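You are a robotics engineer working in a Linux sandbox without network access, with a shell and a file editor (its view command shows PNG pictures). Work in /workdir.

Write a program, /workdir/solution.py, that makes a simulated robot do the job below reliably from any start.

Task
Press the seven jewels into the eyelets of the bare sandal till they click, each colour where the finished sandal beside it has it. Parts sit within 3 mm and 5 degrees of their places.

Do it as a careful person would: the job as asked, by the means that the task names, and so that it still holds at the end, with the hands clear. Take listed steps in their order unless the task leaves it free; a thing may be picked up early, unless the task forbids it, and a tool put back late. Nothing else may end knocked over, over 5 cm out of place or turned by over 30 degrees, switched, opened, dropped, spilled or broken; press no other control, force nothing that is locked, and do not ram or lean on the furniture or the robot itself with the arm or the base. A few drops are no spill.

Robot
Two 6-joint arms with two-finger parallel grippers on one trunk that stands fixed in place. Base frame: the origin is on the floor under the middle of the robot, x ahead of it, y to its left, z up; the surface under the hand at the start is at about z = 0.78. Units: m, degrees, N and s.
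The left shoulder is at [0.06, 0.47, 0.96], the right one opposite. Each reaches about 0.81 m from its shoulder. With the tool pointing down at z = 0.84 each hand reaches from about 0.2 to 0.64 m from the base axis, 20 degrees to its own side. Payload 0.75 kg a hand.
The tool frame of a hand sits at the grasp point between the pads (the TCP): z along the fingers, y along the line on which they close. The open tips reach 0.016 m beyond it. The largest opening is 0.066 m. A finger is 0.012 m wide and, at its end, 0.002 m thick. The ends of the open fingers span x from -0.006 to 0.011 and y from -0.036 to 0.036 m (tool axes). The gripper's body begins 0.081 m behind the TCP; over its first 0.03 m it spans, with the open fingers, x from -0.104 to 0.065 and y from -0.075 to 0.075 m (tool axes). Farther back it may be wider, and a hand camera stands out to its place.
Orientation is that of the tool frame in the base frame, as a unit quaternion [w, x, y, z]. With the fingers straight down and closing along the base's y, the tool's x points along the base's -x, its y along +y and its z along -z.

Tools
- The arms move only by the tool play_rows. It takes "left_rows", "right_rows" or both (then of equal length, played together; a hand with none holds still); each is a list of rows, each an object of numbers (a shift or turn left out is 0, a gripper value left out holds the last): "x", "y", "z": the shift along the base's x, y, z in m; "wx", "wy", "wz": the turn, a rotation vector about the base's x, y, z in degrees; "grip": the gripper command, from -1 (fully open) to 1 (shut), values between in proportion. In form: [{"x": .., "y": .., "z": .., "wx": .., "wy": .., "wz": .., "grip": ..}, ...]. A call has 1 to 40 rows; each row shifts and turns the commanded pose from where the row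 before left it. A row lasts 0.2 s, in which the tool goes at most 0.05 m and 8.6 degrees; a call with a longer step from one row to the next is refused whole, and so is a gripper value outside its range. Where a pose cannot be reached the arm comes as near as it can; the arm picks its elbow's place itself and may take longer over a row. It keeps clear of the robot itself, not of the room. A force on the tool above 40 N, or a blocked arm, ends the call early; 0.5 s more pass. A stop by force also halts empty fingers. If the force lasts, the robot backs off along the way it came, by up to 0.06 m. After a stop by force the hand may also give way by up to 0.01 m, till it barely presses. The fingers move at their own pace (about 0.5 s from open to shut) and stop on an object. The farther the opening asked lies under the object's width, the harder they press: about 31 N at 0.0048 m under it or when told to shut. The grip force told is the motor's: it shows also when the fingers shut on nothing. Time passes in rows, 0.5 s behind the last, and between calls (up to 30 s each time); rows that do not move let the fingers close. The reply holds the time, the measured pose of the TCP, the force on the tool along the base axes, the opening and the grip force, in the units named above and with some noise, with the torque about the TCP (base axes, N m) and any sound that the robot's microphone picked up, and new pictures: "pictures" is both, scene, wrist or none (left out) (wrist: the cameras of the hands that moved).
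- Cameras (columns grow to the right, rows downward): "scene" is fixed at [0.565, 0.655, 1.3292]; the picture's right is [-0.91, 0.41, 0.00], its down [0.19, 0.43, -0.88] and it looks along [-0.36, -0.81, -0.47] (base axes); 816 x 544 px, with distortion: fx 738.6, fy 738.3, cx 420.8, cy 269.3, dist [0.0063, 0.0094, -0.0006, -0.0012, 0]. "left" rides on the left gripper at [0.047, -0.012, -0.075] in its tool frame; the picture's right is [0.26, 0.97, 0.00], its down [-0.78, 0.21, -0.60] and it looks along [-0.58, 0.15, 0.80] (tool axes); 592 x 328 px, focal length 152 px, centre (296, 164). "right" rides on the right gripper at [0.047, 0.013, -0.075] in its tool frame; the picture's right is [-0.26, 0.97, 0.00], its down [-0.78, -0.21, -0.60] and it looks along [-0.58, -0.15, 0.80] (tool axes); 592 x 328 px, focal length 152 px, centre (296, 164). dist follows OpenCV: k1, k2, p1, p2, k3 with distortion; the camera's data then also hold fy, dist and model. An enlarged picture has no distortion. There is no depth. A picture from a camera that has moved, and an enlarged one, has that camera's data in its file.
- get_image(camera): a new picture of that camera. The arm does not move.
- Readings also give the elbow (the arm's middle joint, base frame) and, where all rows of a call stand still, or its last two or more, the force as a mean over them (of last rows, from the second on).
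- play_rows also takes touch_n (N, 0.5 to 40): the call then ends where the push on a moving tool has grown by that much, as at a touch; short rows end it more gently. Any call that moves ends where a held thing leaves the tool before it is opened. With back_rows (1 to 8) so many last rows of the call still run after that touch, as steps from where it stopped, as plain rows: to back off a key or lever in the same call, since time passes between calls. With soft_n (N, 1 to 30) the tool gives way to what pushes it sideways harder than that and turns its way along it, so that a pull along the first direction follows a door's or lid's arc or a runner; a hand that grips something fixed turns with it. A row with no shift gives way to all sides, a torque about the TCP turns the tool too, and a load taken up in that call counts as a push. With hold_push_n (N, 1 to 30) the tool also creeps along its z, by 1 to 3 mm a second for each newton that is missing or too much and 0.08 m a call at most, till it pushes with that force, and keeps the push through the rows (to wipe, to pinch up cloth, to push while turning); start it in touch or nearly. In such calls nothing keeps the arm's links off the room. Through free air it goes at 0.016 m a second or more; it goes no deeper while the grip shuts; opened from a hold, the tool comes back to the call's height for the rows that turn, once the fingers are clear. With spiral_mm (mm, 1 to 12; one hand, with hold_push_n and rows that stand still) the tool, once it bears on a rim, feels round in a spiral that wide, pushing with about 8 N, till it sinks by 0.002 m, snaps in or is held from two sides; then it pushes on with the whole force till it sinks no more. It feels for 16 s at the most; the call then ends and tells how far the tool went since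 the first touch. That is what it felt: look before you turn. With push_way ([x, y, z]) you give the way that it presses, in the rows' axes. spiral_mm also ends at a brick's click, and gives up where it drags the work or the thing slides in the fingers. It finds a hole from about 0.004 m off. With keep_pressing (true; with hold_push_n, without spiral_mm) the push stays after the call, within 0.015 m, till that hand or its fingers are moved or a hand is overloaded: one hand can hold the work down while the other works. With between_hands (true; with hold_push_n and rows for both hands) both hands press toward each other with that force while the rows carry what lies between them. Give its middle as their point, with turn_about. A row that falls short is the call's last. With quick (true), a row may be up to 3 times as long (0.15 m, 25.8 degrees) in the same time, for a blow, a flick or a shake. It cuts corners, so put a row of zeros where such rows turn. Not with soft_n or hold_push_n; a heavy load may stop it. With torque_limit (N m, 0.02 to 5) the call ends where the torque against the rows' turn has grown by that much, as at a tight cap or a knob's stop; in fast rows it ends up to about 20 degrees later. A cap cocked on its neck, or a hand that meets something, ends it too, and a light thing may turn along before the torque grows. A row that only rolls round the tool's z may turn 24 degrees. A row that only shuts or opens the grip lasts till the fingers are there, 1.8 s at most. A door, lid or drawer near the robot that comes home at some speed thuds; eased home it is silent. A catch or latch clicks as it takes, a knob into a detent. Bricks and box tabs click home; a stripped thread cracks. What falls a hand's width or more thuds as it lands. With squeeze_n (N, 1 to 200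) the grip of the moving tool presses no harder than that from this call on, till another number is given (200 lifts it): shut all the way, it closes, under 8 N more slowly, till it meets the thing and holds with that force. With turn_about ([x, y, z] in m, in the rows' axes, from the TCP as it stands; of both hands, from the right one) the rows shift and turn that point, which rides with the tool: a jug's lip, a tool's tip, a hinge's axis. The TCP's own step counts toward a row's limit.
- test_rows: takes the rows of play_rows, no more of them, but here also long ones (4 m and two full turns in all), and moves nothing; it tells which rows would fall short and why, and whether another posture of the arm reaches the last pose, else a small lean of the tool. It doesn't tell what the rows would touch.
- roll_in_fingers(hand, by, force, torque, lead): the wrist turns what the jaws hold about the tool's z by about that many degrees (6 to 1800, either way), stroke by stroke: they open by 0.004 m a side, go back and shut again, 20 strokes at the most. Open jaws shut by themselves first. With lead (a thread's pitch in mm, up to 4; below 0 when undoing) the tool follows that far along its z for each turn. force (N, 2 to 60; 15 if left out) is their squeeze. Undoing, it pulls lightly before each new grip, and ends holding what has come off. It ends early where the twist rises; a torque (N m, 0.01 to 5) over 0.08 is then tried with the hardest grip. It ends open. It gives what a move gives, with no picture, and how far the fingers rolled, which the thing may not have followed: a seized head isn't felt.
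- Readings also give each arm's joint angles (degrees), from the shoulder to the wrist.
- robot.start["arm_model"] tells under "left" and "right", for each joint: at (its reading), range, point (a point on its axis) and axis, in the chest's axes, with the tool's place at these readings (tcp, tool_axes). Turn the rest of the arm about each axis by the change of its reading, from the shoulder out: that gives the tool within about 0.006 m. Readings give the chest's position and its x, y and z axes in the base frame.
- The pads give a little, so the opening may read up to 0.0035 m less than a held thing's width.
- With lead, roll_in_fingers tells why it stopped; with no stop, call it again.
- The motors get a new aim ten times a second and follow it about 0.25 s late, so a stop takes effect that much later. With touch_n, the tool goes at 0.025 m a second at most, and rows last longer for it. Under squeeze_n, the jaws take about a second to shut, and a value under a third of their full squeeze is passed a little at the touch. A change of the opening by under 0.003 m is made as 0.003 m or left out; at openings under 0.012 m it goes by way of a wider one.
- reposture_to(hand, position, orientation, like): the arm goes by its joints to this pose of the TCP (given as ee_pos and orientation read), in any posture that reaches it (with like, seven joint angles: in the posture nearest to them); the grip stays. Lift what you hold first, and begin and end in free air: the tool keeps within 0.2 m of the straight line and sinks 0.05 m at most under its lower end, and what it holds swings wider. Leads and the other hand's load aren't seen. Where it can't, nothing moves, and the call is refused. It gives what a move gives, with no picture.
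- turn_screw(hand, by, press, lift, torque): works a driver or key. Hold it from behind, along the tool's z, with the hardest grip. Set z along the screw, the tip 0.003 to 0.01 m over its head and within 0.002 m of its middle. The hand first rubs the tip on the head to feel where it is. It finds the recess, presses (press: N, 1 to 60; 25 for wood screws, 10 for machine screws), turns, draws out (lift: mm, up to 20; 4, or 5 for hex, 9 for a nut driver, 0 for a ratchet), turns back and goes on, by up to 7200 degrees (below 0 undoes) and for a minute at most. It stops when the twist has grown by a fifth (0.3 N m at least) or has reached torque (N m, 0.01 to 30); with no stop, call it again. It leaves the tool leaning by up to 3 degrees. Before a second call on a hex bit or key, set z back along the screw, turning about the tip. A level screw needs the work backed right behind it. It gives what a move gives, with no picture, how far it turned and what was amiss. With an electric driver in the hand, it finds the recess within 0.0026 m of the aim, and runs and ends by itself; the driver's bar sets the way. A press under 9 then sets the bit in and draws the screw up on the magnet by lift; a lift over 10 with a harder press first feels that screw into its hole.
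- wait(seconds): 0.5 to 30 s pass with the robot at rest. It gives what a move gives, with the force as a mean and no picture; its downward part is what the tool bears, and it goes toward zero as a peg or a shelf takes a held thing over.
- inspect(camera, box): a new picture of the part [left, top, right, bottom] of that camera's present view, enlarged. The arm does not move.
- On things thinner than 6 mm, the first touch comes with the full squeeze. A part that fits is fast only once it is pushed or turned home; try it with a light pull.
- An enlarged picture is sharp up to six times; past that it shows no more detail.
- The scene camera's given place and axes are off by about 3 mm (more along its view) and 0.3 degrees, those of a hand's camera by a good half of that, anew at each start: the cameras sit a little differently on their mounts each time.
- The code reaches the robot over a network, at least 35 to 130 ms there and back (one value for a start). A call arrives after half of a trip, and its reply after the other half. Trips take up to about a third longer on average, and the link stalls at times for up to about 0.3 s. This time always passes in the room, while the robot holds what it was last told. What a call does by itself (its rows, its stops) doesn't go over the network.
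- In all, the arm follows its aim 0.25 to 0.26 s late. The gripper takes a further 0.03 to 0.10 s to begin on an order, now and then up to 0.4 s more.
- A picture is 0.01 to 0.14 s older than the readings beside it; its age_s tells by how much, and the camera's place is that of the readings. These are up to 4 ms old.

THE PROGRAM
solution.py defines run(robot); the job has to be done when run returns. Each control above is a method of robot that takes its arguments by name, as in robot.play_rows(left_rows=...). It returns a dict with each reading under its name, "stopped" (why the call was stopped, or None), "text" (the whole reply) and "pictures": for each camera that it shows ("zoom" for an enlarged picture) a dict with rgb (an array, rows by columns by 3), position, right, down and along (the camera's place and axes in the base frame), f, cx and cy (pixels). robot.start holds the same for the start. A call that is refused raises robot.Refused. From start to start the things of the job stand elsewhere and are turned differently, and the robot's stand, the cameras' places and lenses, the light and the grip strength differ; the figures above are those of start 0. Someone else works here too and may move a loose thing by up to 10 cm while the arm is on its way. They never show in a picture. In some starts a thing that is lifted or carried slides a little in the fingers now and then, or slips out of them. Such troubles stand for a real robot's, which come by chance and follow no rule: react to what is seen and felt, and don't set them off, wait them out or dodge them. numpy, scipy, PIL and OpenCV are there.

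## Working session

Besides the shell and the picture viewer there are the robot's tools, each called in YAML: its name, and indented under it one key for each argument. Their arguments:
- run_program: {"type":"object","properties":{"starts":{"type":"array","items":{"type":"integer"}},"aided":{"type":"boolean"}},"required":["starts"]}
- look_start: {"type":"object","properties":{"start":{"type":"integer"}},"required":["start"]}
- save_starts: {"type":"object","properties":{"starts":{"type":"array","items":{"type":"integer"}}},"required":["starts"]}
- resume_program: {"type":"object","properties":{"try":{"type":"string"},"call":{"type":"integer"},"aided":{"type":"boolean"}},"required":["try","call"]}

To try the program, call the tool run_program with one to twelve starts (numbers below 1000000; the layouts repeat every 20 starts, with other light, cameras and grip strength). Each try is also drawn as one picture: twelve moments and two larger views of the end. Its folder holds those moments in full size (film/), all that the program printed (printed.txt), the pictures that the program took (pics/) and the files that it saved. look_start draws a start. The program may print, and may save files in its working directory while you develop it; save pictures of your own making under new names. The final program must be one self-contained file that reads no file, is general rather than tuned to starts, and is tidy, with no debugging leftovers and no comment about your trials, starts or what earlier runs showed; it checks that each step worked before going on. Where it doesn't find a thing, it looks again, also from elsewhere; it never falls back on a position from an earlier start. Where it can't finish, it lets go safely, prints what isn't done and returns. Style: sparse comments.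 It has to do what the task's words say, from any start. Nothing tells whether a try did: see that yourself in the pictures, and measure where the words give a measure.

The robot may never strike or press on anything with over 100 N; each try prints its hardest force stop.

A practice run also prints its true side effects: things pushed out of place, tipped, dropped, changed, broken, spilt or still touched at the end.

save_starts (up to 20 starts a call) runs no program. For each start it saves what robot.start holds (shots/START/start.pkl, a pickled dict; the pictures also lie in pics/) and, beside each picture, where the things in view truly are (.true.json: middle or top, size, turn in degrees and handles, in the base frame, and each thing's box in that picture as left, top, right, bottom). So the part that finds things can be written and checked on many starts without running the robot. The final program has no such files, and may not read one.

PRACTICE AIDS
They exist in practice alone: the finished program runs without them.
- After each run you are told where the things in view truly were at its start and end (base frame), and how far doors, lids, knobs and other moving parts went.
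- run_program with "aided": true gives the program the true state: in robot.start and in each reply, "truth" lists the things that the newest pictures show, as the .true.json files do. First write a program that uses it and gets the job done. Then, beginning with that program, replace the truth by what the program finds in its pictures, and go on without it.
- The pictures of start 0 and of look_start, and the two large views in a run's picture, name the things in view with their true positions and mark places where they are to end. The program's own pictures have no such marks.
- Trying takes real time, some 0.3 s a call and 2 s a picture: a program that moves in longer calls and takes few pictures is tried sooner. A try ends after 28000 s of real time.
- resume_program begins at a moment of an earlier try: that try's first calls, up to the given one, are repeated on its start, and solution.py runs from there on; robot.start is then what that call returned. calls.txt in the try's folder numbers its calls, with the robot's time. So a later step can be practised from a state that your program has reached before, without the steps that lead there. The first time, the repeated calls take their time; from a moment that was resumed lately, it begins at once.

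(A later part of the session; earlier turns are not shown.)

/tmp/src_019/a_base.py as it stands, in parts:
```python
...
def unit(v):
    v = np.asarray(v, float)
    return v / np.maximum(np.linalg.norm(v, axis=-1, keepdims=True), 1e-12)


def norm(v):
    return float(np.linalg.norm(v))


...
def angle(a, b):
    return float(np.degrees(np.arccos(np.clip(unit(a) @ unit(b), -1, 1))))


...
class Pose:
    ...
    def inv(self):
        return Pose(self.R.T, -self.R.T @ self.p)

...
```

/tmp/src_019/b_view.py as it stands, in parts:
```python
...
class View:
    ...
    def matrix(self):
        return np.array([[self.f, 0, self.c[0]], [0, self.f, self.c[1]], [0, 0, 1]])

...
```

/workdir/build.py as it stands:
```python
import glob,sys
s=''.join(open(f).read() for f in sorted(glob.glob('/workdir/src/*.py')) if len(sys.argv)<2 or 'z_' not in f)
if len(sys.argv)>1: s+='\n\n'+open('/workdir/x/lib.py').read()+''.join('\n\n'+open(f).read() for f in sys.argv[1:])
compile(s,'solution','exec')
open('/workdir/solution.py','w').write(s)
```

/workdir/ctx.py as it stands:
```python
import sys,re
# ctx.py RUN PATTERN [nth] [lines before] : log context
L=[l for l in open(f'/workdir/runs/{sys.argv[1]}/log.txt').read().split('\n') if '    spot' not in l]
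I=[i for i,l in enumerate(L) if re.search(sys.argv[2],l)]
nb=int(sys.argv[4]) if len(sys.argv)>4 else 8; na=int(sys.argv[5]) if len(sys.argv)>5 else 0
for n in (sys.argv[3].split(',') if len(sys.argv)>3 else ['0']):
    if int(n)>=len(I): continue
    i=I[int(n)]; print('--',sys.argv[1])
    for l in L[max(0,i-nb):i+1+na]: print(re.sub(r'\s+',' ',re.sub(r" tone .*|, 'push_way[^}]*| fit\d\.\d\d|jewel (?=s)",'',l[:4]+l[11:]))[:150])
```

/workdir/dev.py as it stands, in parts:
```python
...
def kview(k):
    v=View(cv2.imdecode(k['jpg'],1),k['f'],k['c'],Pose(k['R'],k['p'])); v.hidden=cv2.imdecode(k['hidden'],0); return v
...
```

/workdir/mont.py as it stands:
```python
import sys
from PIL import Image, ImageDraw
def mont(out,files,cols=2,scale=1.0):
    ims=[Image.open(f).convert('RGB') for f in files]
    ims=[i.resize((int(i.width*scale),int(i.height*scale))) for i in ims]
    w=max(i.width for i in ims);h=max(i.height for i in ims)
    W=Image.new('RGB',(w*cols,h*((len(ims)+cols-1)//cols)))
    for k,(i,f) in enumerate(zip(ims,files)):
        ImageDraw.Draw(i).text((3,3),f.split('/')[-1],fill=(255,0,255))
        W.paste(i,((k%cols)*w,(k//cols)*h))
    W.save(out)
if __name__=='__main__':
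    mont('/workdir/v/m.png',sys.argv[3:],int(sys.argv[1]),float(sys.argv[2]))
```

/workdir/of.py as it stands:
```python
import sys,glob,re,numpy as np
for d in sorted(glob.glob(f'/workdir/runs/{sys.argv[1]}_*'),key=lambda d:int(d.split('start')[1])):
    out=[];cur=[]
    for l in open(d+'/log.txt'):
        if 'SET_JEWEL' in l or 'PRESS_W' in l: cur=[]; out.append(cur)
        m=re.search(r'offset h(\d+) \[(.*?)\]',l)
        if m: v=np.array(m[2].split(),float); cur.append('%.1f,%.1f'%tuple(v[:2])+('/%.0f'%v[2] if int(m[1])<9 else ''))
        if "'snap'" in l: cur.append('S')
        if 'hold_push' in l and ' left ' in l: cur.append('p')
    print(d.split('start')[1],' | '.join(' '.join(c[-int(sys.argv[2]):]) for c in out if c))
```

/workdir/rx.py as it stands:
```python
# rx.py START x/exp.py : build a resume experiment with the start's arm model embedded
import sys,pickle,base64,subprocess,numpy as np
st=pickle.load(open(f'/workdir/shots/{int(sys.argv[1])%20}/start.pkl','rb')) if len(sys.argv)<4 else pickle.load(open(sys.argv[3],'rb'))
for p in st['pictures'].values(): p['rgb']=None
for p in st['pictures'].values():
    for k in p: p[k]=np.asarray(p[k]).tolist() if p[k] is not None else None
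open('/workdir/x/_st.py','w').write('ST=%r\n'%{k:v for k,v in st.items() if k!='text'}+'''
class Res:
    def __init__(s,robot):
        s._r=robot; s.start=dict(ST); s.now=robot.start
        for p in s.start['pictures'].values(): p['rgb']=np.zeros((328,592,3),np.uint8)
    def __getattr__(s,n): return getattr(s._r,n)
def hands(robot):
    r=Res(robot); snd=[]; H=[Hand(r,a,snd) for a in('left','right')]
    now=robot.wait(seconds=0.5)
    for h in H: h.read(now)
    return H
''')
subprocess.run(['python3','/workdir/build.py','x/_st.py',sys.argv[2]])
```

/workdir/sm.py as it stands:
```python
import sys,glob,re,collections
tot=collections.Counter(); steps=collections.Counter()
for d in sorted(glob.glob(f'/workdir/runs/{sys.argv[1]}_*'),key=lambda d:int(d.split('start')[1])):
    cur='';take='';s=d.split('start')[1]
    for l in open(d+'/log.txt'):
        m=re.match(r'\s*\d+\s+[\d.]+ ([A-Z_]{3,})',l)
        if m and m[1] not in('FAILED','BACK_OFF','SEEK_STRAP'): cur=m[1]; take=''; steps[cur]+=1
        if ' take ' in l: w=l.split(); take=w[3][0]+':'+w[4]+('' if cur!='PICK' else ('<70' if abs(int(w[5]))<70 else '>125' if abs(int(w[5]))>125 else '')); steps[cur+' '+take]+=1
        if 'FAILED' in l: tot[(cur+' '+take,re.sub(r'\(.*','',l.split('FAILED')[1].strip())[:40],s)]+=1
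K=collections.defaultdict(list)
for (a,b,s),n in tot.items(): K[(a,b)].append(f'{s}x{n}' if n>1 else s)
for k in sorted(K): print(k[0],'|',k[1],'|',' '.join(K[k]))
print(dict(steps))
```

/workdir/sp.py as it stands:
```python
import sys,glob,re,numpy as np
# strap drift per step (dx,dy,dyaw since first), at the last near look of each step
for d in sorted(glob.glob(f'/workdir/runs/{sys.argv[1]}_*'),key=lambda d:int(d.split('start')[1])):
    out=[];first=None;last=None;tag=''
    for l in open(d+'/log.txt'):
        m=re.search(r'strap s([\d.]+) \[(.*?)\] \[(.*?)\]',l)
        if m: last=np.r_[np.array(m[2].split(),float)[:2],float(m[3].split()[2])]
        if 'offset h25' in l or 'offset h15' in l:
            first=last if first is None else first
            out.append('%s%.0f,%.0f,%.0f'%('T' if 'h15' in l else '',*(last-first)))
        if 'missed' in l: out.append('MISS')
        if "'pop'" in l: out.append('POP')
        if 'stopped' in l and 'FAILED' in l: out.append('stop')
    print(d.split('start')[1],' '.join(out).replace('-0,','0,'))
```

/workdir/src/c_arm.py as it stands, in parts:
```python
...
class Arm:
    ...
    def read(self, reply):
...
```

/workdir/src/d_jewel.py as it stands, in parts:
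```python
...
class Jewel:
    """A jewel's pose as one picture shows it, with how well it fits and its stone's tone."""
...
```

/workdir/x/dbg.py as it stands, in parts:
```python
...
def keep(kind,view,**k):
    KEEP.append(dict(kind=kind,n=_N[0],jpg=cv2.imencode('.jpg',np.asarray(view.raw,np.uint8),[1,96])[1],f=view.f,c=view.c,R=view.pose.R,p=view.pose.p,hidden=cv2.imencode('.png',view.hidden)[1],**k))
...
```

run_program:
  starts: [16,17,6,15,18,11]

```text
start 16: the program ran to its end; ended at 1553 s after 1064 calls; force stops 0; side effects: none; picture: runs/022_start16/film.png
truly, at the start (base frame, m): red jewel middle [0.373, -0.283, 0.788], turned 26.0 degrees; white jewel middle [0.365, -0.106, 0.802], turned 71.0 degrees; white jewel middle [0.444, -0.273, 0.788], turned 26.0 degrees; green jewel middle [0.329, -0.18, 0.8], turned 32.0 degrees; green jewel middle [0.487, -0.271, 0.788], turned 14.0 degrees; blue jewel middle [0.4, -0.143, 0.807], turned -90.0 degrees; blue jewel middle [0.44, -0.143, 0.807], turned -90.0 degrees; bare sandal middle [0.378, 0.07, 0.822], turned 90.0 degrees; sandal board middle [0.44, 0.0, 0.792], turned -90.0 degrees; finished sandal middle [0.502, 0.07, 0.829], turned 90.0 degrees; middle bench drawer middle [0.456, 0.02, 0.662], slid to 0.0 (shut 0.0, open 0.33); right small cupboard door middle [0.824, -0.419, 1.002], turned to 0.0 degrees (shut 0.0, open 112.0); right bench drawer middle [0.456, -0.487, 0.662], slid to 0.0 (shut 0.0, open 0.33); olive duster middle [0.656, 0.134, 0.793], its own corners [[0.718, 0.196, 0.781], [0.599, 0.175, 0.782], [0.599, 0.105, 0.782], [0.72, 0.099, 0.782]], 36% lying open
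truly, at the end (base frame, m): red jewel middle [0.37, 0.125, 0.853], turned 45.0 degrees; white jewel middle [0.342, 0.125, 0.853], turned 136.0 degrees; white jewel middle [0.398, 0.125, 0.853], turned -104.0 degrees; green jewel middle [0.385, 0.156, 0.851], turned -66.0 degrees; green jewel middle [0.355, 0.156, 0.851], turned -102.0 degrees; blue jewel middle [0.385, 0.094, 0.856], turned -157.0 degrees; blue jewel middle [0.355, 0.094, 0.856], turned -169.0 degrees; bare sandal middle [0.37, 0.077, 0.822], turned 90.0 degrees; finished sandal middle [0.502, 0.07, 0.829], turned 90.0 degrees; right bench drawer middle [0.456, -0.487, 0.662], slid to 0.0 (shut 0.0, open 0.33); sandal board middle [0.44, 0.0, 0.792], turned -90.0 degrees; school shoe middle [0.669, 0.385, 0.815], turned 4.0 degrees; school shoe middle [0.671, 0.275, 0.815], turned 4.0 degrees; left bench drawer middle [0.456, 0.527, 0.662], slid to 0.0 (shut 0.0, open 0.33); olive duster middle [0.656, 0.134, 0.793], its own corners [[0.718, 0.196, 0.781], [0.599, 0.175, 0.782], [0.599, 0.105, 0.782], [0.72, 0.099, 0.782]], 36% lying open
truly, parts that move: middle bench drawer slides from 0 (shut) to 330 (open) mm: 0 at the start, 0 to 0 on the way, 0 at the end; right small cupboard door turns from 0 (shut) to 112 (open) degrees: 0 at the start, 0 to 0 on the way, 0 at the end; right bench drawer slides from 0 (shut) to 330 (open) mm: 0 at the start, 0 to 0 on the way, 0 at the end; left bench drawer slides from 0 (shut) to 330 (open) mm: 0 at the start, 0 to 0 on the way, 0 at the end; left small cupboard door turns from 0 (shut) to 112 (open) degrees: 0 at the start, 0 to 0 on the way, 0 at the end
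All seven jewels have clicked in and match the sample.
fails 8 clicked 7 filled 7 cpu 170

start 17: the program ran to its end; ended at 1002 s after 676 calls; force stops 0; side effects: none; picture: runs/022_start17/film.png
truly, at the start (base frame, m): red jewel middle [0.4, -0.143, 0.788], turned -10.0 degrees; white jewel middle [0.381, -0.118, 0.8], turned 169.0 degrees; white jewel middle [0.439, -0.146, 0.788], turned -43.0 degrees; green jewel middle [0.328, -0.145, 0.788], turned -144.0 degrees; green jewel middle [0.478, -0.153, 0.788], turned 0.0 degrees; blue jewel middle [0.364, -0.009, 0.8], turned -114.0 degrees; blue jewel middle [0.484, -0.008, 0.8], turned 64.0 degrees; bare sandal middle [0.378, 0.17, 0.822], turned 90.0 degrees; sandal board middle [0.44, 0.1, 0.792], turned -90.0 degrees; finished sandal middle [0.502, 0.17, 0.829], turned 90.0 degrees; middle bench drawer middle [0.456, 0.12, 0.662], slid to 0.0 (shut 0.0, open 0.33); olive duster middle [0.656, 0.234, 0.793], its own corners [[0.718, 0.296, 0.781], [0.599, 0.275, 0.782], [0.599, 0.205, 0.782], [0.72, 0.199, 0.782]], 36% lying open
truly, at the end (base frame, m): red jewel middle [0.376, 0.222, 0.853], turned -61.0 degrees; white jewel middle [0.348, 0.221, 0.853], turned -96.0 degrees; white jewel middle [0.404, 0.224, 0.853], turned -118.0 degrees; green jewel middle [0.389, 0.254, 0.851], turned -68.0 degrees; green jewel middle [0.359, 0.252, 0.851], turned -93.0 degrees; blue jewel middle [0.392, 0.192, 0.856], turned -94.0 degrees; blue jewel middle [0.362, 0.19, 0.856], turned -63.0 degrees; bare sandal middle [0.378, 0.174, 0.822], turned 93.0 degrees; finished sandal middle [0.502, 0.17, 0.829], turned 90.0 degrees; sandal board middle [0.44, 0.1, 0.792], turned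 -90.0 degrees; right bench drawer middle [0.456, -0.387, 0.662], slid to 0.0 (shut 0.0, open 0.33); olive duster middle [0.656, 0.234, 0.793], its own corners [[0.718, 0.296, 0.781], [0.599, 0.275, 0.782], [0.599, 0.205, 0.782], [0.72, 0.199, 0.782]], 36% lying open; school shoe middle [0.671, 0.375, 0.815], turned 4.0 degrees; middle bench drawer middle [0.456, 0.12, 0.662], slid to 0.0 (shut 0.0, open 0.33); school shoe middle [0.669, 0.485, 0.815], turned 4.0 degrees
truly, parts that move: middle bench drawer slides from 0 (shut) to 330 (open) mm: 0 at the start, 0 to 0 on the way, 0 at the end; right bench drawer slides from 0 (shut) to 330 (open) mm: 0 at the start, 0 to 0 on the way, 0 at the end; left small cupboard door turns from 0 (shut) to 112 (open) degrees: 0 at the start, 0 to 0 on the way, 0 at the end; right small cupboard door turns from 0 (shut) to 112 (open) degrees: 0 at the start, 0 to 0 on the way, 0 at the end; left bench drawer slides from 0 (shut) to 330 (open) mm: 0 at the start, 0 to 0 on the way, 0 at the end
All seven jewels have clicked in and match the sample.
fails 1 clicked 7 filled 7 cpu 114

start 6: the program ran to its end; ended at 1501 s after 986 calls; force stops 0; side effects: none; picture: runs/022_start6/film.png
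truly, at the start (base frame, m): red jewel middle [0.4, -0.137, 0.807], turned -90.0 degrees; white jewel middle [0.325, -0.081, 0.8], turned 88.0 degrees; white jewel middle [0.453, -0.211, 0.788], turned 177.0 degrees; green jewel middle [0.389, -0.195, 0.79], turned -114.0 degrees; green jewel middle [0.518, -0.165, 0.802], turned 109.0 degrees; blue jewel middle [0.416, -0.043, 0.8], turned 1.0 degrees; blue jewel middle [0.45, -0.041, 0.8], turned 163.0 degrees; bare sandal middle [0.378, 0.12, 0.822], turned 90.0 degrees; sandal board middle [0.44, 0.05, 0.792], turned -90.0 degrees; finished sandal middle [0.502, 0.12, 0.829], turned 90.0 degrees; middle bench drawer middle [0.456, 0.07, 0.662], slid to 0.0 (shut 0.0, open 0.33); right bench drawer middle [0.456, -0.437, 0.662], slid to 0.0 (shut 0.0, open 0.33)
truly, at the end (base frame, m): red jewel middle [0.378, 0.17, 0.853], turned 174.0 degrees; white jewel middle [0.406, 0.171, 0.853], turned -125.0 degrees; white jewel middle [0.35, 0.169, 0.853], turned 105.0 degrees; green jewel middle [0.362, 0.201, 0.851], turned -42.0 degrees; green jewel middle [0.392, 0.202, 0.851], turned -45.0 degrees; blue jewel middle [0.364, 0.139, 0.856], turned -97.0 degrees; blue jewel middle [0.394, 0.14, 0.856], turned -96.0 degrees; bare sandal middle [0.38, 0.122, 0.822], turned 92.0 degrees; finished sandal middle [0.502, 0.12, 0.829], turned 90.0 degrees; right bench drawer middle [0.456, -0.437, 0.662], slid to 0.0 (shut 0.0, open 0.33); sandal board middle [0.44, 0.05, 0.792], turned -90.0 degrees; school shoe middle [0.671, 0.325, 0.815], turned 4.0 degrees; olive duster middle [0.656, 0.184, 0.793], its own corners [[0.718, 0.246, 0.781], [0.599, 0.225, 0.782], [0.599, 0.155, 0.782], [0.72, 0.149, 0.782]],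 36% lying open; school shoe middle [0.669, 0.435, 0.815], turned 4.0 degrees; left bench drawer middle [0.456, 0.577, 0.662], slid to 0.0 (shut 0.0, open 0.33); middle bench drawer middle [0.456, 0.07, 0.662], slid to 0.0 (shut 0.0, open 0.33)
truly, parts that move: middle bench drawer slides from 0 (shut) to 330 (open) mm: 0 at the start, 0 to 0 on the way, 0 at the end; right bench drawer slides from 0 (shut) to 330 (open) mm: 0 at the start, 0 to 0 on the way, 0 at the end; left bench drawer slides from 0 (shut) to 330 (open) mm: 0 at the start, 0 to 0 on the way, 0 at the end; left small cupboard door turns from 0 (shut) to 112 (open) degrees: 0 at the start, 0 to 0 on the way, 0 at the end; right small cupboard door turns from 0 (shut) to 112 (open) degrees: 0 at the start, 0 to 0 on the way, 0 at the end
All seven jewels have clicked in and match the sample.
fails 6 clicked 7 filled 7 cpu 152

start 15: the program ran to its end; ended at 1282 s after 866 calls; force stops 2, the hardest at 53 N; side effects: none; picture: runs/022_start15/film.png
truly, at the start (base frame, m): red jewel middle [0.276, -0.203, 0.8], turned 51.0 degrees; white jewel middle [0.34, -0.086, 0.8], turned 33.0 degrees; white jewel middle [0.39, -0.187, 0.807], turned -90.0 degrees; green jewel middle [0.336, -0.226, 0.8], turned 110.0 degrees; green jewel middle [0.394, -0.243, 0.788], turned -177.0 degrees; blue jewel middle [0.281, -0.112, 0.8], turned 101.0 degrees; blue jewel middle [0.38, -0.106, 0.802], turned 101.0 degrees; bare sandal middle [0.328, 0.07, 0.822], turned 90.0 degrees; sandal board middle [0.39, 0.0, 0.792], turned -90.0 degrees; finished sandal middle [0.452, 0.07, 0.829], turned 90.0 degrees; olive duster middle [0.606, 0.134, 0.793], its own corners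 [[0.668, 0.196, 0.781], [0.549, 0.175, 0.782], [0.549, 0.104, 0.782], [0.67, 0.098, 0.782]], 36% lying open; school shoe middle [0.621, 0.275, 0.815], turned 4.0 degrees; tie of the olive duster middle [0.705, 0.13, 0.782]
truly, at the end (base frame, m): red jewel middle [0.327, 0.119, 0.853], turned -105.0 degrees; white jewel middle [0.299, 0.119, 0.853], turned -106.0 degrees; white jewel middle [0.355, 0.119, 0.853], turned 177.0 degrees; green jewel middle [0.342, 0.15, 0.851], turned 164.0 degrees; green jewel middle [0.312, 0.15, 0.851], turned -100.0 degrees; blue jewel middle [0.342, 0.088, 0.856], turned -110.0 degrees; blue jewel middle [0.312, 0.088, 0.856], turned -49.0 degrees; bare sandal middle [0.327, 0.071, 0.822], turned 90.0 degrees; finished sandal middle [0.452, 0.07, 0.829], turned 90.0 degrees; school shoe middle [0.619, 0.385, 0.815], turned 4.0 degrees; school shoe middle [0.621, 0.275, 0.815], turned 4.0 degrees; sandal board middle [0.39, 0.0, 0.792], turned -90.0 degrees; olive duster middle [0.606, 0.134, 0.793], its own corners [[0.668, 0.196, 0.781], [0.549, 0.175, 0.782], [0.549, 0.104, 0.782], [0.67, 0.098, 0.782]], 36% lying open; flat sandal middle [0.624, 0.537, 0.807], turned -12.0 degrees
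truly, parts that move: left small cupboard door turns from 0 (shut) to 112 (open) degrees: 0 at the start, 0 to 0 on the way, 0 at the end; middle bench drawer slides from 0 (shut) to 330 (open) mm: 0 at the start, 0 to 0 on the way, 0 at the end; right bench drawer slides from 0 (shut) to 330 (open) mm: 0 at the start, 0 to 0 on the way, 0 at the end; right small cupboard door turns from 0 (shut) to 112 (open) degrees: 0 at the start, 0 to 0 on the way, 0 at the end
All seven jewels have clicked in and match the sample.
fails 6 clicked 7 filled 7 cpu 151

start 18: the program ran to its end; ended at 1352 s after 887 calls; force stops 0; side effects: none; picture: runs/022_start18/film.png
truly, at the start (base frame, m): red jewel middle [0.424, -0.069, 0.8], turned 18.0 degrees; white jewel middle [0.329, 0.015, 0.8], turned -146.0 degrees; white jewel middle [0.465, -0.1, 0.788], turned 7.0 degrees; green jewel middle [0.326, -0.118, 0.788], turned -164.0 degrees; green jewel middle [0.529, 0.05, 0.8], turned 4.0 degrees; blue jewel middle [0.362, 0.045, 0.8], turned 11.0 degrees; blue jewel middle [0.44, 0.007, 0.807], turned -90.0 degrees; bare sandal middle [0.378, 0.22, 0.822], turned 90.0 degrees; sandal board middle [0.44, 0.15, 0.792], turned -90.0 degrees; finished sandal middle [0.502, 0.22, 0.829], turned 90.0 degrees; right bench drawer middle [0.456, -0.337, 0.662], slid to 0.0 (shut 0.0, open 0.33)
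truly, at the end (base frame, m): red jewel middle [0.371, 0.274, 0.853], turned -98.0 degrees; white jewel middle [0.344, 0.27, 0.853], turned -3.0 degrees; white jewel middle [0.399, 0.278, 0.853], turned -98.0 degrees; green jewel middle [0.352, 0.303, 0.851], turned 174.0 degrees; green jewel middle [0.382, 0.307, 0.851], turned 31.0 degrees; blue jewel middle [0.391, 0.246, 0.856], turned -130.0 degrees; blue jewel middle [0.361, 0.241, 0.856], turned -72.0 degrees; bare sandal middle [0.378, 0.227, 0.822], turned 98.0 degrees; finished sandal middle [0.502, 0.219, 0.829], turned 90.0 degrees; sandal board middle [0.44, 0.149, 0.792], turned -90.0 degrees; right bench drawer middle [0.456, -0.337, 0.662], slid to 0.0 (shut 0.0, open 0.33); middle bench drawer middle [0.456, 0.17, 0.662], slid to 0.0 (shut 0.0, open 0.33); olive duster middle [0.656, 0.284, 0.793], its own corners [[0.718, 0.346, 0.781], [0.599, 0.325, 0.782], [0.599, 0.255, 0.782], [0.72, 0.249, 0.782]], 36% lying open; school shoe middle [0.671, 0.425, 0.815], turned 4.0 degrees; school shoe middle [0.669, 0.535, 0.815], turned 4.0 degrees
truly, parts that move: right bench drawer slides from 0 (shut) to 330 (open) mm: 0 at the start, 0 to 0 on the way, 0 at the end; middle bench drawer slides from 0 (shut) to 330 (open) mm: 0 at the start, 0 to 0 on the way, 0 at the end; left small cupboard door turns from 0 (shut) to 112 (open) degrees: 0 at the start, 0 to 0 on the way, 0 at the end; right small cupboard door turns from 0 (shut) to 112 (open) degrees: 0 at the start, 0 to 0 on the way, 0 at the end
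All seven jewels have clicked in and match the sample.
fails 6 clicked 7 filled 7 cpu 164

start 11: the program ran to its end; ended at 1470 s after 965 calls; force stops 3, the hardest at 40 N; side effects: none; picture: runs/022_start11/film.png
truly, at the start (base frame, m): red jewel middle [0.373, -0.121, 0.788], turned -42.0 degrees; white jewel middle [0.322, 0.013, 0.802], turned 168.0 degrees; white jewel middle [0.42, -0.181, 0.788], turned 91.0 degrees; green jewel middle [0.339, -0.102, 0.788], turned 143.0 degrees; green jewel middle [0.56, -0.097, 0.788], turned -47.0 degrees; blue jewel middle [0.4, 0.007, 0.807], turned -90.0 degrees; blue jewel middle [0.452, 0.039, 0.8], turned 142.0 degrees; bare sandal middle [0.378, 0.22, 0.822], turned 90.0 degrees; sandal board middle [0.44, 0.15, 0.792], turned -90.0 degrees; finished sandal middle [0.502, 0.22, 0.829], turned 90.0 degrees; middle bench drawer middle [0.456, 0.17, 0.662], slid to 0.0 (shut 0.0, open 0.33); olive duster middle [0.656, 0.284, 0.793], its own corners [[0.718, 0.346, 0.781], [0.599, 0.325, 0.782], [0.599, 0.254, 0.782], [0.72, 0.248, 0.782]], 36% lying open; right bench drawer middle [0.456, -0.337, 0.662], slid to 0.0 (shut 0.0, open 0.33)
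truly, at the end (base frame, m): red jewel middle [0.369, 0.278, 0.853], turned -73.0 degrees; white jewel middle [0.341, 0.274, 0.853], turned -100.0 degrees; white jewel middle [0.397, 0.283, 0.853], turned 176.0 degrees; green jewel middle [0.349, 0.307, 0.851], turned -110.0 degrees; green jewel middle [0.379, 0.311, 0.851], turned 161.0 degrees; blue jewel middle [0.359, 0.246, 0.856], turned 144.0 degrees; blue jewel middle [0.389, 0.25, 0.856], turned -129.0 degrees; bare sandal middle [0.377, 0.231, 0.822], turned 99.0 degrees; finished sandal middle [0.502, 0.22, 0.829], turned 90.0 degrees; sandal board middle [0.44, 0.15, 0.792], turned -90.0 degrees; right bench drawer middle [0.456, -0.337, 0.662], slid to 0.0 (shut 0.0, open 0.33); olive duster middle [0.656, 0.284, 0.793], its own corners [[0.718, 0.346, 0.781], [0.599, 0.325, 0.782], [0.599, 0.254, 0.782], [0.72, 0.248, 0.782]], 36% lying open; middle bench drawer middle [0.456, 0.17, 0.662], slid to 0.0 (shut 0.0, open 0.33); school shoe middle [0.671, 0.425, 0.815], turned 4.0 degrees; school shoe middle [0.669, 0.535, 0.815], turned 4.0 degrees
truly, parts that move: middle bench drawer slides from 0 (shut) to 330 (open) mm: 0 at the start, 0 to 0 on the way, 0 at the end; right bench drawer slides from 0 (shut) to 330 (open) mm: 0 at the start, 0 to 0 on the way, 0 at the end; left small cupboard door turns from 0 (shut) to 112 (open) degrees: 0 at the start, 0 to 0 on the way, 0 at the end; right small cupboard door turns from 0 (shut) to 112 (open) degrees: 0 at the start, 0 to 0 on the way, 0 at the end
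All seven jewels have clicked in and match the sample.
fails 7 clicked 7 filled 7 cpu 162
```

```bash
cd /workdir && cp -r src /tmp/src_022; python3 sm.py 022; python3 sp.py 022; sed -i "s/if 'hold_push' in l and ' left ' in l/if 'left grip None' in l/" of.py; python3 of.py 022 7 | cut -c1-520
```

```text
HAND_OVER  | the jewel is not where it was | 6 16
HAND_OVER  | the right arm was stopped  | 6
HAND_OVER l:cup | the jewel lies otherwise than it seemed | 15
LAY  | the right arm was stopped  | 15
PICK r:cup | something is in the fingers' way | 11
PICK r:cup>125 | the jewel is not where it was | 11
PICK r:pin | something is in the fingers' way | 17 18x2
PICK r:pin | the fingers did not close on the jewel | 6x2 11 15
PICK r:pin | the fingers do not get round the jewel | 18
PICK r:pin | the jewel is not where it was | 11x3 16 18
PICK r:pin | the right arm was stopped  | 15
PICK r:pin>125 | the jewel lies otherwise than it seemed | 11
SET_JEWEL  | the hand came down beside the eyelet | 6 15x2 16x6 18x2
SET_JEWEL  | the sandal is not where it was | 6
{'STUDY_SANDALS': 6, 'FETCH': 94, 'PICK': 94, 'PICK r:pin': 57, 'HAND_OVER': 63, 'HAND_OVER l:cup': 43, 'SET_JEWEL': 55, 'PICK r:pin>125': 17, 'LAY': 35, 'PICK r:cup<70': 7, 'REVIEW': 8, 'FINISH': 6, 'PICK r:cup': 8, 'PICK r:cup>125': 4, 'PRESS_WITH_TIPS': 2, 'PICK l:cup': 1}
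6 0,0,0 1,2,0 2,0,0 0,2,0 2,3,0 4,0,1 stop 4,4,3 2,3,3 2,3,3
11 0,0,0 -1,3,3 -2,2,3 -4,6,8 -3,6,8 -6,9,9 -8,9,9
15 0,0,0 0,-1,0 1,-1,-0 stop 1,-1,0 1,-2,-0 1,1,0 stop 1,0,-0 1,0,-1 1,0,-0
16 0,0,0 -2,-2,-1 0,2,2 -2,-2,1 -1,2,2 T-2,3,3 0,0,3 -2,-4,2 -3,-5,2 -4,-4,1 -5,-4,-0 -5,-4,0 -7,-3,-1 -5,5,0 T-6,6,0
17 0,0,0 6,4,1 4,2,3 4,4,2 2,7,3 0,5,3 7,4,3
18 0,0,0 -1,2,2 -3,4,7 -5,5,7 -4,5,6 -3,4,7 -4,5,8 -6,7,8 -7,5,8
6 -0.7,-0.6 0.0,-0.6 1.1,0.4/-1 p S p p | 0.1,2.2 | 1.3,-0.8 -0.7,-0.4 0.2,-0.6/2 p S p p | -0.7,0.6 0.5,0.0 1.2,0.6/0 p S p p | 1.6,1.9 -0.5,-0.2 0.4,-1.0/1 p S p p | -0.2,-0.9 -0.3,0.7 -0.4,0.6/2 p S p p | -0.9,-2.4 -0.4,-0.7 0.5,0.9/-0 p S p p | 1.9,-0.3 -3.2,-0.9 -2.2,0.5 0.1,0.7 3.9,0.5/7 | -1.5,2.1 0.1,0.6 -0.4,-0.9/3 p S p p
11 -1.1,-0.6 0.1,-0.2 1.1,0.8/0 p S p p | 2.2,-0.5 -2.0,1.9 0.2,0.8 0.0,-0.5/3 S p p | 0.2,-0.0 0.6,-1.0/1 p p S p p | 1.3,-0.2 0.8,0.2 0.4,-0.1 0.8,-0.2/-0 S p p | 3.7,4.0 -0.4,-0.7 0.8,1.0/-1 p S p p | -0.8,0.7 0.3,0.4 -0.3,0.1/2 p S p p | -0.0,-2.4 -0.5,0.4 -0.4,0.3/2 p S p p
15 -0.3,3.6 -0.0,-0.2 -0.1,-0.1/3 p S p p | -0.4,2.8 0.6,0.1 -0.7,-0.1/3 S p p | 3.4,2.7 -1.0,-1.0 1.7,0.5/0 p S p p | -0.0,1.1 0.2,0.3 -0.2,-0.2/5 | -0.3,0.8 -0.0,0.2 -0.5,-0.1/2 S p p | -0.7,-0.3 0.7,-1.7 -0.7,-0.1 -0.6,-0.3/3 S p p | -2.6,-1.6 -4.4,-2.2 6.2,5.3 -2.8,-2.9 -2.2,-1.5 4.1,2.8 5.2,1.6/4 | 5.3,3.9 -1.4,-1.8 0.7,0.3/1 p S p p | -0.2,1.0 -0.5,0.1 0.0,0.2/2 p S p p
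16 0.4,1.3 -0.4,-0.2 0.1,-0.8/3 S p p | 2.2,1.1 -0.6,-0.3 0.0,-0.3/3 p S p p | -0.9,-1.1 1.0,-1.3 0.3,-0.2 0.2,-0.6/2 S p p | -0.0,-1.6 0.5,0.6 -0.6,0.2 0.1,-0.4/2 S p p | -0.2,-0.0 2.5,0.4/-4 p p p p p | -0.0,-0.7 -0.3,-0.4/6 -0.5,0.0/0 p S p p | -3.3,-2.0 4.1,5.9 -0.2,-1.8 -4.0,-0.8 -3.0,-0.6 -7.4,-4.9 7.1,4.4/2 | 0.6,2.7 -0.1,-1.0 -0.3,0.3 -3.5,-1.0/6 | 0.0,1.6 0.5,0.0 -2.2,-1.0/5 | 0.6,2.4 1.0,0.8 0.4,-0.4 -2.6,-1.3/6 | 1.0,0.7 -0.5,1.9 0.2,-1.3 -0.2,2.1 -1.5,-1.4 -0.2,-0.5 -3.5,-1.2/6 | -0.0,2.7 2.6,0.2 -0.5,-
17 2.5,-2.4 0.0,-0.3 0.6,0.8/0 p S p p | 0.5,-0.7 -0.6,0.4 0.4,0.3/2 p S p p | -0.9,-1.2 -0.2,1.3 -0.5,0.3 0.5,-0.1/2 S p p | -0.4,1.3 2.5,-0.1 -0.6,-0.8 -0.2,-0.2/2 S p p | -2.8,1.5 2.7,-1.1 -0.0,0.8 0.7,0.2/1 S p p | -0.3,1.0 2.4,-0.6 -0.0,-0.7 0.7,-0.4/1 S p p | 0.2,1.7 -1.5,-0.9 -0.0,0.3/1 p S p p
18 -0.1,-1.8 -0.6,-0.2 0.9,0.2/1 p S p p | 0.3,-0.3 1.5,0.5/0 p p S p p | 0.2,0.8 0.1,-0.1 -1.1,-0.7/5 p S p p | -0.9,0.6 -1.0,0.0 0.5,-1.1 -1.9,-1.1 -3.0,-0.4 0.2,-1.0 6.5,2.8/4 | 0.6,0.5 0.4,0.4 0.2,-0.5/3 p S p p | 0.2,1.8 -0.0,0.0 2.7,0.9/-4 | -0.6,-0.8 0.2,0.1 1.2,0.3/-1 p S p p | -1.8,0.3 0.3,0.2 0.2,-0.0/1 p S p p | -1.2,-0.8 0.3,-0.2 -0.2,0.0/0 p S p p
```

```bash
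cd /workdir && grep -h "!! play_rows {'stopped" runs/022_*/log.txt | cut -c1-220; python3 ctx.py 022_start11 "'stopped" 0 6 3 | cut -c1-140;  python3 ctx.py 022_start16 "beside the eyelet" 0 38 0 | grep -v "support" | cut -c1-120
```

```text
 713 1063.4   !! play_rows {'stopped': 'stopped in row 8 (right hand): the force on the tool passed its limit at 40 N (the readings are from after the stop); the commanded pose is now the measured one'}
 766 1153.2   !! play_rows {'stopped': 'stopped in row 6 (right hand): the force on the tool passed its limit at 40 N (the readings are from after the stop); the commanded pose is now the measured one', 'right hand out o
 794 1199.2   !! play_rows {'stopped': 'stopped in row 5 (right hand): the force on the tool passed its limit at 40 N (the readings are from after the stop); the commanded pose is now the measured one', 'right hand out o
 385  558.9   !! play_rows {'stopped': 'stopped in row 3 (right hand): the force on the tool passed its limit at 53 N (the readings are from after the stop); the commanded pose is now the measured one'}
 602  904.0   !! play_rows {'stopped': 'stopped in row 7 (right hand): the force on the tool passed its limit at 40 N (the readings are from after the stop); the commanded pose is now the measured one'}
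 743 1135.4   !! play_rows {'stopped': 'stopped in row 17 (right hand): the held thing left the tool; the commanded pose is now the measured one', 'heard': 'thud'}
-- 022_start11
 709 n285 s0.78 at [317.2 16.9 794.5] tilt 175 local [23.4 1.7 59. ] [0.57 0.19 0.8 ]
 710 !! far off right [ -0.8 -2.4 -18.4] F [-27.8 -25.5 9.5]
 711 n286 s0.37 at [313.6 19.3 793.2] tilt 173 local [33.8 3.1 52.5] [0.85 0.08 0.52]
 712 n287 s0.41 at [312.9 19.7 792.8] tilt 173 local [33.7 3. 53.4] [0.84 0.08 0.53]
 712 FAILED the jewel is not where it was
 712 BACK_OFF
 713 !! play_rows {'stopped': 'stopped in row 8 (right hand): the force on the tool passed its limit at 40 N (the readings are from after th
 713 FETCH
 715 !! far off right [ -2.2 -1.8 -24.2] F [-3.6 -2.7 3.5]
 716 !! far off right [ 1.5 -0.5 19.6] F [10.4 12.2 3.5]
-- 022_start16
 789 n294 s0.74 at [354.2 75.8 876.6] tilt 14 local [ 9.5 -2.5 5.3] [-0.18 0.17 -0.97]
 789 offset h11 [-6.2 -3. 23. ] F [0.3 0.3 2.6] held [ 9.5 -2.5 5.3]
 791 n295 strap s0.81 [375.4 105.8 849. ] [-0.54 0.88 -0.82] xxxxxoo
 792 n296 s0.72 at [364.7 78.8 862.6] tilt 16 local [ 4. 0.3 14. ] [-0. -0.04 -1. ]
 792 offset h11 [3.8 3.3 6.4] F [-4.8 5. 6.3] held [ 4. 0.3 14. ]
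 794 n297 strap s0.78 [375. 110.9 846.1] [0.28 0.26 0.11] xxxxxoo
 795 n298 s0.66 at [363.5 80.4 859.5] tilt 1 local [ 3.8 0.4 14.7] [-0. -0.04 -1. ]
 795 offset h11 [2.9 0.4 6.6] F [ 8.9 -12.9 -2.7] held [ 3.8 0.4 14.7]
 797 n299 strap s0.77 [375.1 110.6 846.3] [0.35 0.22 0.18] xxxxxoo
 798 n300 s0.80 at [357.5 77.7 869.5] tilt 10 local [ 7.4 -1.4 8.3] [-0.1 0.11 -0.99]
 798 offset h11 [-3.3 -2. 16.6] F [ 7.3 -8.7 -3.8] held [ 7.4 -1.4 8.3]
 800 n301 strap s0.82 [375.3 108. 848.5] [-0.35 0.3 -0.35] xxxxxoo
 801 n302 s0.72 at [364.7 82.6 861. ] tilt 9 local [ 3.6 0.4 15. ] [-0.01 -0.03 -1. ]
 801 offset h11 [4.1 5.9 5.6] F [-6.3 10.7 -0.4] held [ 3.6 0.4 15. ]
 803 n303 strap s0.79 [375.2 110.2 846.5] [0.25 0.1 0.14] xxxxxoo
 804 n304 s0.73 at [360.2 77.4 865.1] tilt 0 local [ 3.8 0.4 14.8] [-0.01 -0.03 -1. ]
 804 offset h11 [-0.2 -1.8 11.8] F [ 8.8 -11.5 -1.7] held [ 3.8 0.4 14.8]
 806 n305 strap s0.79 [374.9 110.4 846.6] [0.31 0.4 0.13] xxxxxoo
 807 n306 s0.74 at [356.3 78.6 872.1] tilt 10 local [ 7.5 -1.5 8.1] [-0.1 0.12 -0.99]
 807 offset h11 [-4. -0.8 18.4] F [ 5.2 -7.7 -3.2] held [ 7.5 -1.5 8.1]
 809 n307 strap s0.81 [375.8 108.1 847.5] [ 0. 1.3 -0.34] xxxxxoo
 809 offset h11 [-3. -0.6 12.9] F [-5.6 7.4 0.6] held [ 8.1 -1.9 7.1]
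 811 n308 strap s0.80 [375.8 107.8 848.1] [-0.23 0.97 -0.45] xxxxxoo
 812 n309 s0.57 at [354.1 72.6 874.1] tilt 17 local [13.1 -4.6 -0.3] [-0.35 0.29 -0.89]
 812 offset h11 [-7.4 -4.9 18.4] F [-7.7 8.6 2.1] held [13.1 -4.6 -0.3]
 814 n310 strap s0.86 [375.3 103.8 844.5] [-1.89 0.94 -1.71] xxxxxoo
 815 n311 s0.86 at [367. 78. 854.] tilt 14 local [ 5. -0.1 8.2] [-0.3 0.04 -0.95]
 815 offset h0 [7.1 4.4 1.8] F [ 0. -7.6 10.2] held [ 5. -0.1 8.2]
 815 FAILED the hand came down beside the eyelet
```

```bash
cd /workdir && d=runs/022_start16; python3 mont.py 3 0.75 $d/n293.jpg $d/n294.jpg $d/n296.jpg $d/n300.jpg $d/n304.jpg $d/n309.jpg;  python3 ctx.py 022_start6 "thud" 0 5 2 | cut -c1-140
```

```text
-- 022_start6
 736 gap 0.3
 737 right grip 1 {'squeeze_n': 6} w 1.9 F [-7.44 -5.14 1.8 ] [ 405.2 -274. 808.3]
 738 right grip 1 {'squeeze_n': 200} w 1.9 F [-7.95 -5.08 1.57] [ 405.4 -273.9 808.3]
 740 HAND_OVER
 741 n265 s0.86 at [ 412.9 -262.4 816.3] tilt 137 local [20.1 -0.1 10.1] [0.9 0.03 0.43]
 743 !! play_rows {'stopped': 'stopped in row 17 (right hand): the held thing left the tool; the commanded pose is now the measured one', 'h
 743 FAILED the right arm was stopped (stopped in row 17 (right hand): the held thing left the tool; the commanded pose is now the measured 
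 743 BACK_OFF
```

View /workdir/v/m.png

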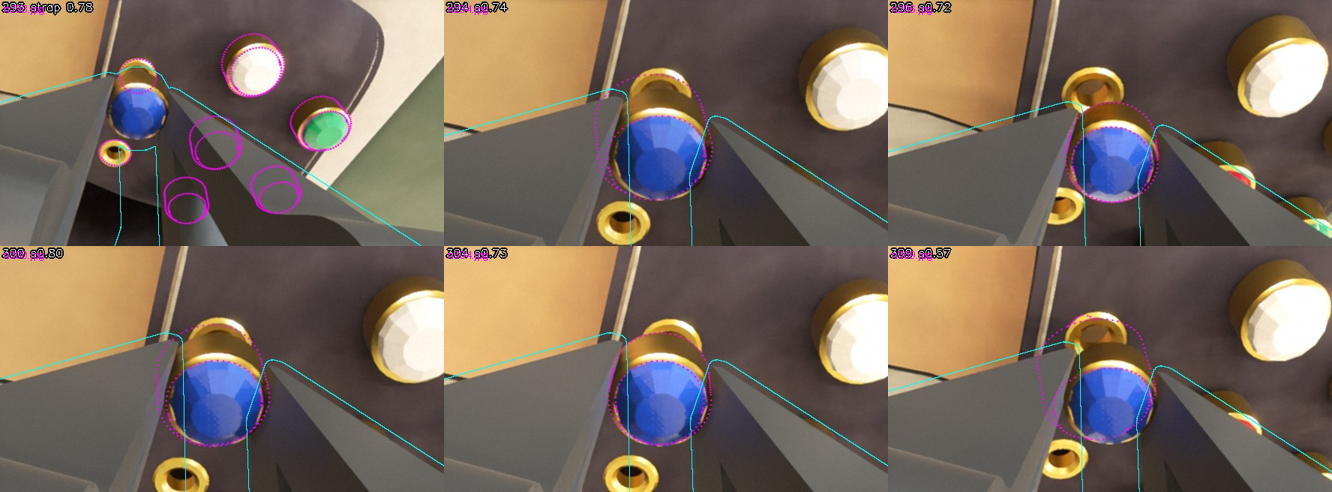

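```bash
cd /workdir && cat > t6.py <<'E'
import sys,glob,re,numpy as np
np.set_printoptions(precision=2,suppress=True,linewidth=220)
R=[]
for d in sorted(glob.glob('runs/022_*')+glob.glob('runs/019_*')):
    L=open(d+'/log.txt').read().split('\n'); s=d[5:].replace('start','')
    for i,l in enumerate(L):
        if 'SET_JEWEL' in l and any('take left' in x for x in L[i-16:i]):
            loc=lambda x:np.array(re.search(r'local \[(.*?)\]',x)[1].split(),float)
            try:
                a=loc([x for x in L[i-9:i] if 'local' in x][-1]); b=loc(L[i+1]); H=[];end=None
            except Exception: continue
            for x in L[i+1:]:
                if re.search(r' [A-Z_]{4,}',x): break
                m=re.search(r'offset h(\d+) \[(.*?)\].*held \[(.*?)\]',x)
                if m: H.append(np.array(m[3].split(),float)); end=np.array(m[2].split(),float)
            if len(H)>2: R.append((s,a,b,H[0],np.median(H[1:],0),end))
A,B,C,D,E=(np.array([r[k] for r in R]) for k in range(1,6))
for n,X in(('take',A),('held',B),('h25',C),('hover',D)): print(n,'mean',X.mean(0),'std',X.std(0))
for n,X in(('held-take',B-A),('h25-held',C-B),('hover-held',D-B),('hover-h25',D-C)): print(n,'mean',X.mean(0),'std',X.std(0),'mad',np.median(np.abs(X-np.median(X,0)),0),'n>2.5',(np.abs(X[:,2])>2.5).sum(),len(X))
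ok=(E[:,2]<4.5)&(np.abs(E[:,:2]).max(1)<3)
for n,X in(('take',A),('held',B),('h25',C),('hover',D),('mean3',(A+B+C)/3),('med3',np.median([A,B,C],0))):
    d=(X-D)*[-1,1,-1]; d[:,1]*=n!='take'; print(n,'final offset if used: mean',(E+d)[ok].mean(0),'std',(E+d)[ok].std(0))
E
python3 t6.py
```

```text
take mean [ 3.74  0.35 13.65] std [0.78 0.93 0.61]
held mean [ 3.76  0.33 14.14] std [0.99 0.14 1.2 ]
h25 mean [ 4.29  0.23 13.36] std [1.   0.22 1.59]
hover mean [ 4.56  0.13 12.77] std [1.11 0.35 2.17]
held-take mean [ 0.02 -0.02  0.48] std [0.6  0.95 1.08] mad [0.4 0.7 0.4] n>2.5 2 115
h25-held mean [ 0.53 -0.1  -0.78] std [0.55 0.23 1.48] mad [0.4 0.2 0.9] n>2.5 12 115
hover-held mean [ 0.8  -0.2  -1.37] std [0.82 0.35 2.09] mad [0.4  0.15 1.05] n>2.5 29 115
hover-h25 mean [ 0.27 -0.1  -0.59] std [0.69 0.3  1.65] mad [0.3  0.15 0.75] n>2.5 11 115
take final offset if used: mean [ 1.04 -0.1   0.72] std [0.87 0.53 1.41]
held final offset if used: mean [1.03 0.06 0.21] std [0.68 0.43 1.57]
h25 final offset if used: mean [ 0.48 -0.04  1.02] std [0.65 0.47 1.24]
hover final offset if used: mean [ 0.34 -0.1   1.3 ] std [0.67 0.53 1.25]
mean3 final offset if used: mean [0.85 0.03 0.65] std [0.65 0.57 1.17]
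med3 final offset if used: mean [0.89 0.02 0.56] std [0.67 0.45 1.29]
```

```bash
cd /workdir && cat > t7.py <<'E'
exec(open('dev.py').read())
import re
out={};t0=time.time()
V={'a':(0.0003,0.02,(0.6,0.5,0.4)),'b':(0.002,0.05,(0.6,0.5,0.4)),'c':(0.0002,0.01,(1.0,0.6,0.4,0.4))}
for d in sorted(glob.glob('runs/022_*')):
    K={k['n']:k for k in pickle.load(open(d+'/keep.pkl','rb')) if 'n' in k}
    L=open(d+'/log.txt').read().split('\n')
    for i,l in enumerate(L):
        if 'SET_JEWEL' not in l: continue
        m=re.search(r'n(\d+) jewel',L[i+1])
        if not m: continue
        k0=K[int(m[1])]; v0=kview(k0); loc0=v0.pose.inv()*Pose(k0['JR'],k0['Jp']); ns=[]
        for x in L[i+1:]:
            if re.search(r' [A-Z_]{4,}',x): break
            m=re.search(r'n(\d+) strap',x)
            if m: ns.append(int(m[1]))
        views=[]
        for n in ns[:-1]:
            v=kview(K[n]); v.hidden=cv2.warpPerspective(v0.hidden,v.matrix()@np.linalg.inv(v0.matrix()),tuple(v.size),flags=cv2.INTER_NEAREST); views.append(v)
        for name,(w,le,re_) in V.items():
            loc=loc0;seq=[]
            for v in views:
                J=Jewel(v,v.pose*loc,w,le,re_); loc=v.pose.inv()*J.pose; dd=loc.p-loc0.p; s=unit(loc0.p)
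                seq.append((dd@s*1e3,norm(dd-(dd@s)*s)*1e3,J.fit,angle(loc.z,loc0.z)))
            if seq: out.setdefault(name,[]).append(np.array(seq))
for n,S in out.items():
    A=np.array([s[-1] for s in S]); al=np.vstack(S)
    print(n,len(A),'depth',np.percentile(A[:,0],[0,10,50,90,100]),'across',np.percentile(al[:,1],[50,90,100]),'fit',np.percentile(al[:,2],[0,2,10,50]),'ang',np.percentile(A[:,3],[50,90,100]))
E
python3 t7.py
```

```text
a 54 depth [-0.95 -0.62 -0.1   0.4   0.97] across [0.22 0.46 0.87] fit [0.22 0.32 0.52 0.71] ang [1.36 2.04 3.06]
b 54 depth [-3.83 -2.87 -0.72  2.62  4.66] across [0.27 0.44 1.25] fit [0.27 0.35 0.54 0.77] ang [2.47 3.94 9.93]
c 54 depth [-0.49 -0.31 -0.04  0.22  0.59] across [0.2  0.44 0.78] fit [0.21 0.31 0.51 0.7 ] ang [0.45 1.05 1.92]
```

```bash
cd /workdir && python3 - <<'E'
import glob,re,numpy as np
np.set_printoptions(precision=2,suppress=True,linewidth=220)
A=[]
for d in sorted(glob.glob('runs/022_*')+glob.glob('runs/019_*')):
    L=[l for l in open(d+'/log.txt') if 'seat fit' in l][-7:]
    if len(L)==7 and '019_start16' not in d: A.append([np.r_[np.array(re.search(r'\[(.*?)\]',l)[1].split(),float),float(l.split('fit')[1][:5])] for l in L])
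A=np.array(A); print(A.shape); print(np.median(A,0).T); print(A.std(0).T)
E
python3 ctx.py 022_start6 "thud" 0 17 0 | cut -c1-130; grep -A3 "HAND_OVER" runs/022_start{11,16,6}/log.txt | grep -B1 "LAY" | grep jewel | cut -c1-175 | sed 's/.*start//; s/ tone.*//; s/\/log.txt//' | head -20
```

```text
(16, 7, 4)
[[ 0.2  -0.7   0.5   0.5   0.3   0.75  0.05]
 [-0.05 -0.3  -0.4   0.8   0.8   0.3   0.35]
 [-2.5   4.85  4.85 -1.35 -1.25  1.    3.2 ]
 [ 0.73  0.85  0.94  0.69  0.8   0.83  0.93]]
[[0.41 0.5  0.13 0.42 0.35 0.22 0.15]
 [0.2  0.19 0.15 0.44 0.26 0.14 0.11]
 [3.32 1.14 0.76 1.34 1.02 0.62 0.5 ]
 [0.06 0.04 0.03 0.07 0.07 0.06 0.05]]
-- 022_start6
 719 PICK right
 722 n258 s0.80 at [ 410.5 -271.9 788. ] tilt 145 local [-33.1 -1.9 123.2] [-0.35 0.46 0.82]
 723 n259 board s0.29 [467.2 36.5 792.7] [-0.09 0. -5.44]
 723 plan cost 34 tight 0 walls []
 724 take right pin 123 skew 0 open 15 tilt 22 want [16.5 0. 18.1] q [ 33. 35. 91. -8. 74. 163.]
 727 n260 s0.87 at [ 410.9 -269.1 789.1] tilt 145 local [25.5 0.3 54.8] [0.83 0.03 0.55]
 729 n261 s0.92 at [ 411.1 -268.8 790.3] tilt 145 local [20.4 -0.9 37.8] [0.84 0. 0.54]
 731 n262 s0.92 at [ 411.3 -268.8 790.2] tilt 145 local [18.4 1.1 24.8] [0.84 0.01 0.54]
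 733 n263 s0.91 at [ 411.4 -268.6 790.1] tilt 145 local [16.7 1.7 18.9] [0.84 0.01 0.54]
 733 misfit 0.79 
 734 gap 3.6
 736 n264 s0.91 at [ 410.9 -265.3 790.2] tilt 145 local [16.4 -0.9 13.7] [0.82 0.12 0.55]
 736 gap 0.3
 737 right grip 1 {'squeeze_n': 6} w 1.9 F [-7.44 -5.14 1.8 ] [ 405.2 -274. 808.3]
 738 right grip 1 {'squeeze_n': 200} w 1.9 F [-7.95 -5.08 1.57] [ 405.4 -273.9 808.3]
 740 HAND_OVER
 741 n265 s0.86 at [ 412.9 -262.4 816.3] tilt 137 local [20.1 -0.1 10.1] [0.9 0.03 0.43]
 743 !! play_rows {'stopped': 'stopped in row 17 (right hand): the held thing left the tool; the commanded pose is now the measure
11- 834 1261.2   n355 jewel s0.81 fit0.87 at [320.7  21.9 822.8] tilt 179 local [ 7.  -0.4 23.6] [0.26 0.02 0.97]
11- 878 1336.2   n370 jewel s0.70 fit0.88 at [ 430.4 -170.8  812.7] tilt 178 local [ 5.8 -0.6 22.8] [ 0.1  -0.01  0.99]
16- 292  440.7   n115 jewel s0.53 fit0.76 at [ 363.  -103.1  815.8] tilt 164 local [ 0.9 -1.3 31. ] [0.12 0.22 0.97]
16- 333  510.8   n129 jewel s0.60 fit0.99 at [ 406.7 -358.6  852.5] tilt 156 local [ 2.2 -0.2 23.4] [-0.35 -0.15  0.93]
16- 372  576.0   n143 jewel s0.54 fit0.81 at [ 405.7 -293.3  802.4] tilt 158 local [-0.5 -1.5 33.1] [0.12 0.35 0.93]
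16- 414  645.6   n158 jewel s0.69 fit0.85 at [ 402.7 -361.6  811.9] tilt 159 local [ 6.3 -0.2 22.2] [-0.32 -0.14  0.94]
16- 454  710.9   n171 jewel s0.62 fit0.89 at [ 410.8 -291.8  810.4] tilt 156 local [ 3.6 -0.5 24.8] [-0.34 -0.17  0.92]
6- 338  484.7   n127 jewel s0.54 fit0.84 at [ 393.4 -202.3  850.9] tilt 180 local [ 3.1 -0.4 24.8] [ 0.02 -0.01  1.  ]
6- 376  547.9   n139 jewel s0.64 fit0.92 at [ 517.5 -170.2  821.3] tilt 157 local [ 2.6 -0.8 27.9] [-0.33 -0.17  0.93]
6- 415  614.9   n152 jewel s0.56 fit0.87 at [ 456.1 -260.   819.6] tilt 177 local [ 4.4 -0.1 20.6] [-0.    0.01  1.  ]
6- 457  683.6   n166 jewel s0.62 fit0.91 at [ 424.4 -348.2  809.9] tilt 152 local [ 3.2 -0.6 25.4] [-0.33 -0.17  0.93]
6- 567  854.8   n205 jewel s0.72 fit0.97 at [ 410.8 -305.8  816. ] tilt 156 local [ 4.3 -0.6 24.5] [-0.32 -0.16  0.93]
6- 633  958.4   n228 jewel s0.68 fit0.93 at [ 459.3 -259.9  813.6] tilt 175 local [ 6.  -0.3 20.2] [-0.06 -0.02  1.  ]
6- 705 1070.8   n254 jewel s0.70 fit0.93 at [ 411.8 -323.3  802.2] tilt 176 local [ 5.5 -0.2 20.8] [0.05 0.   1.  ]
```

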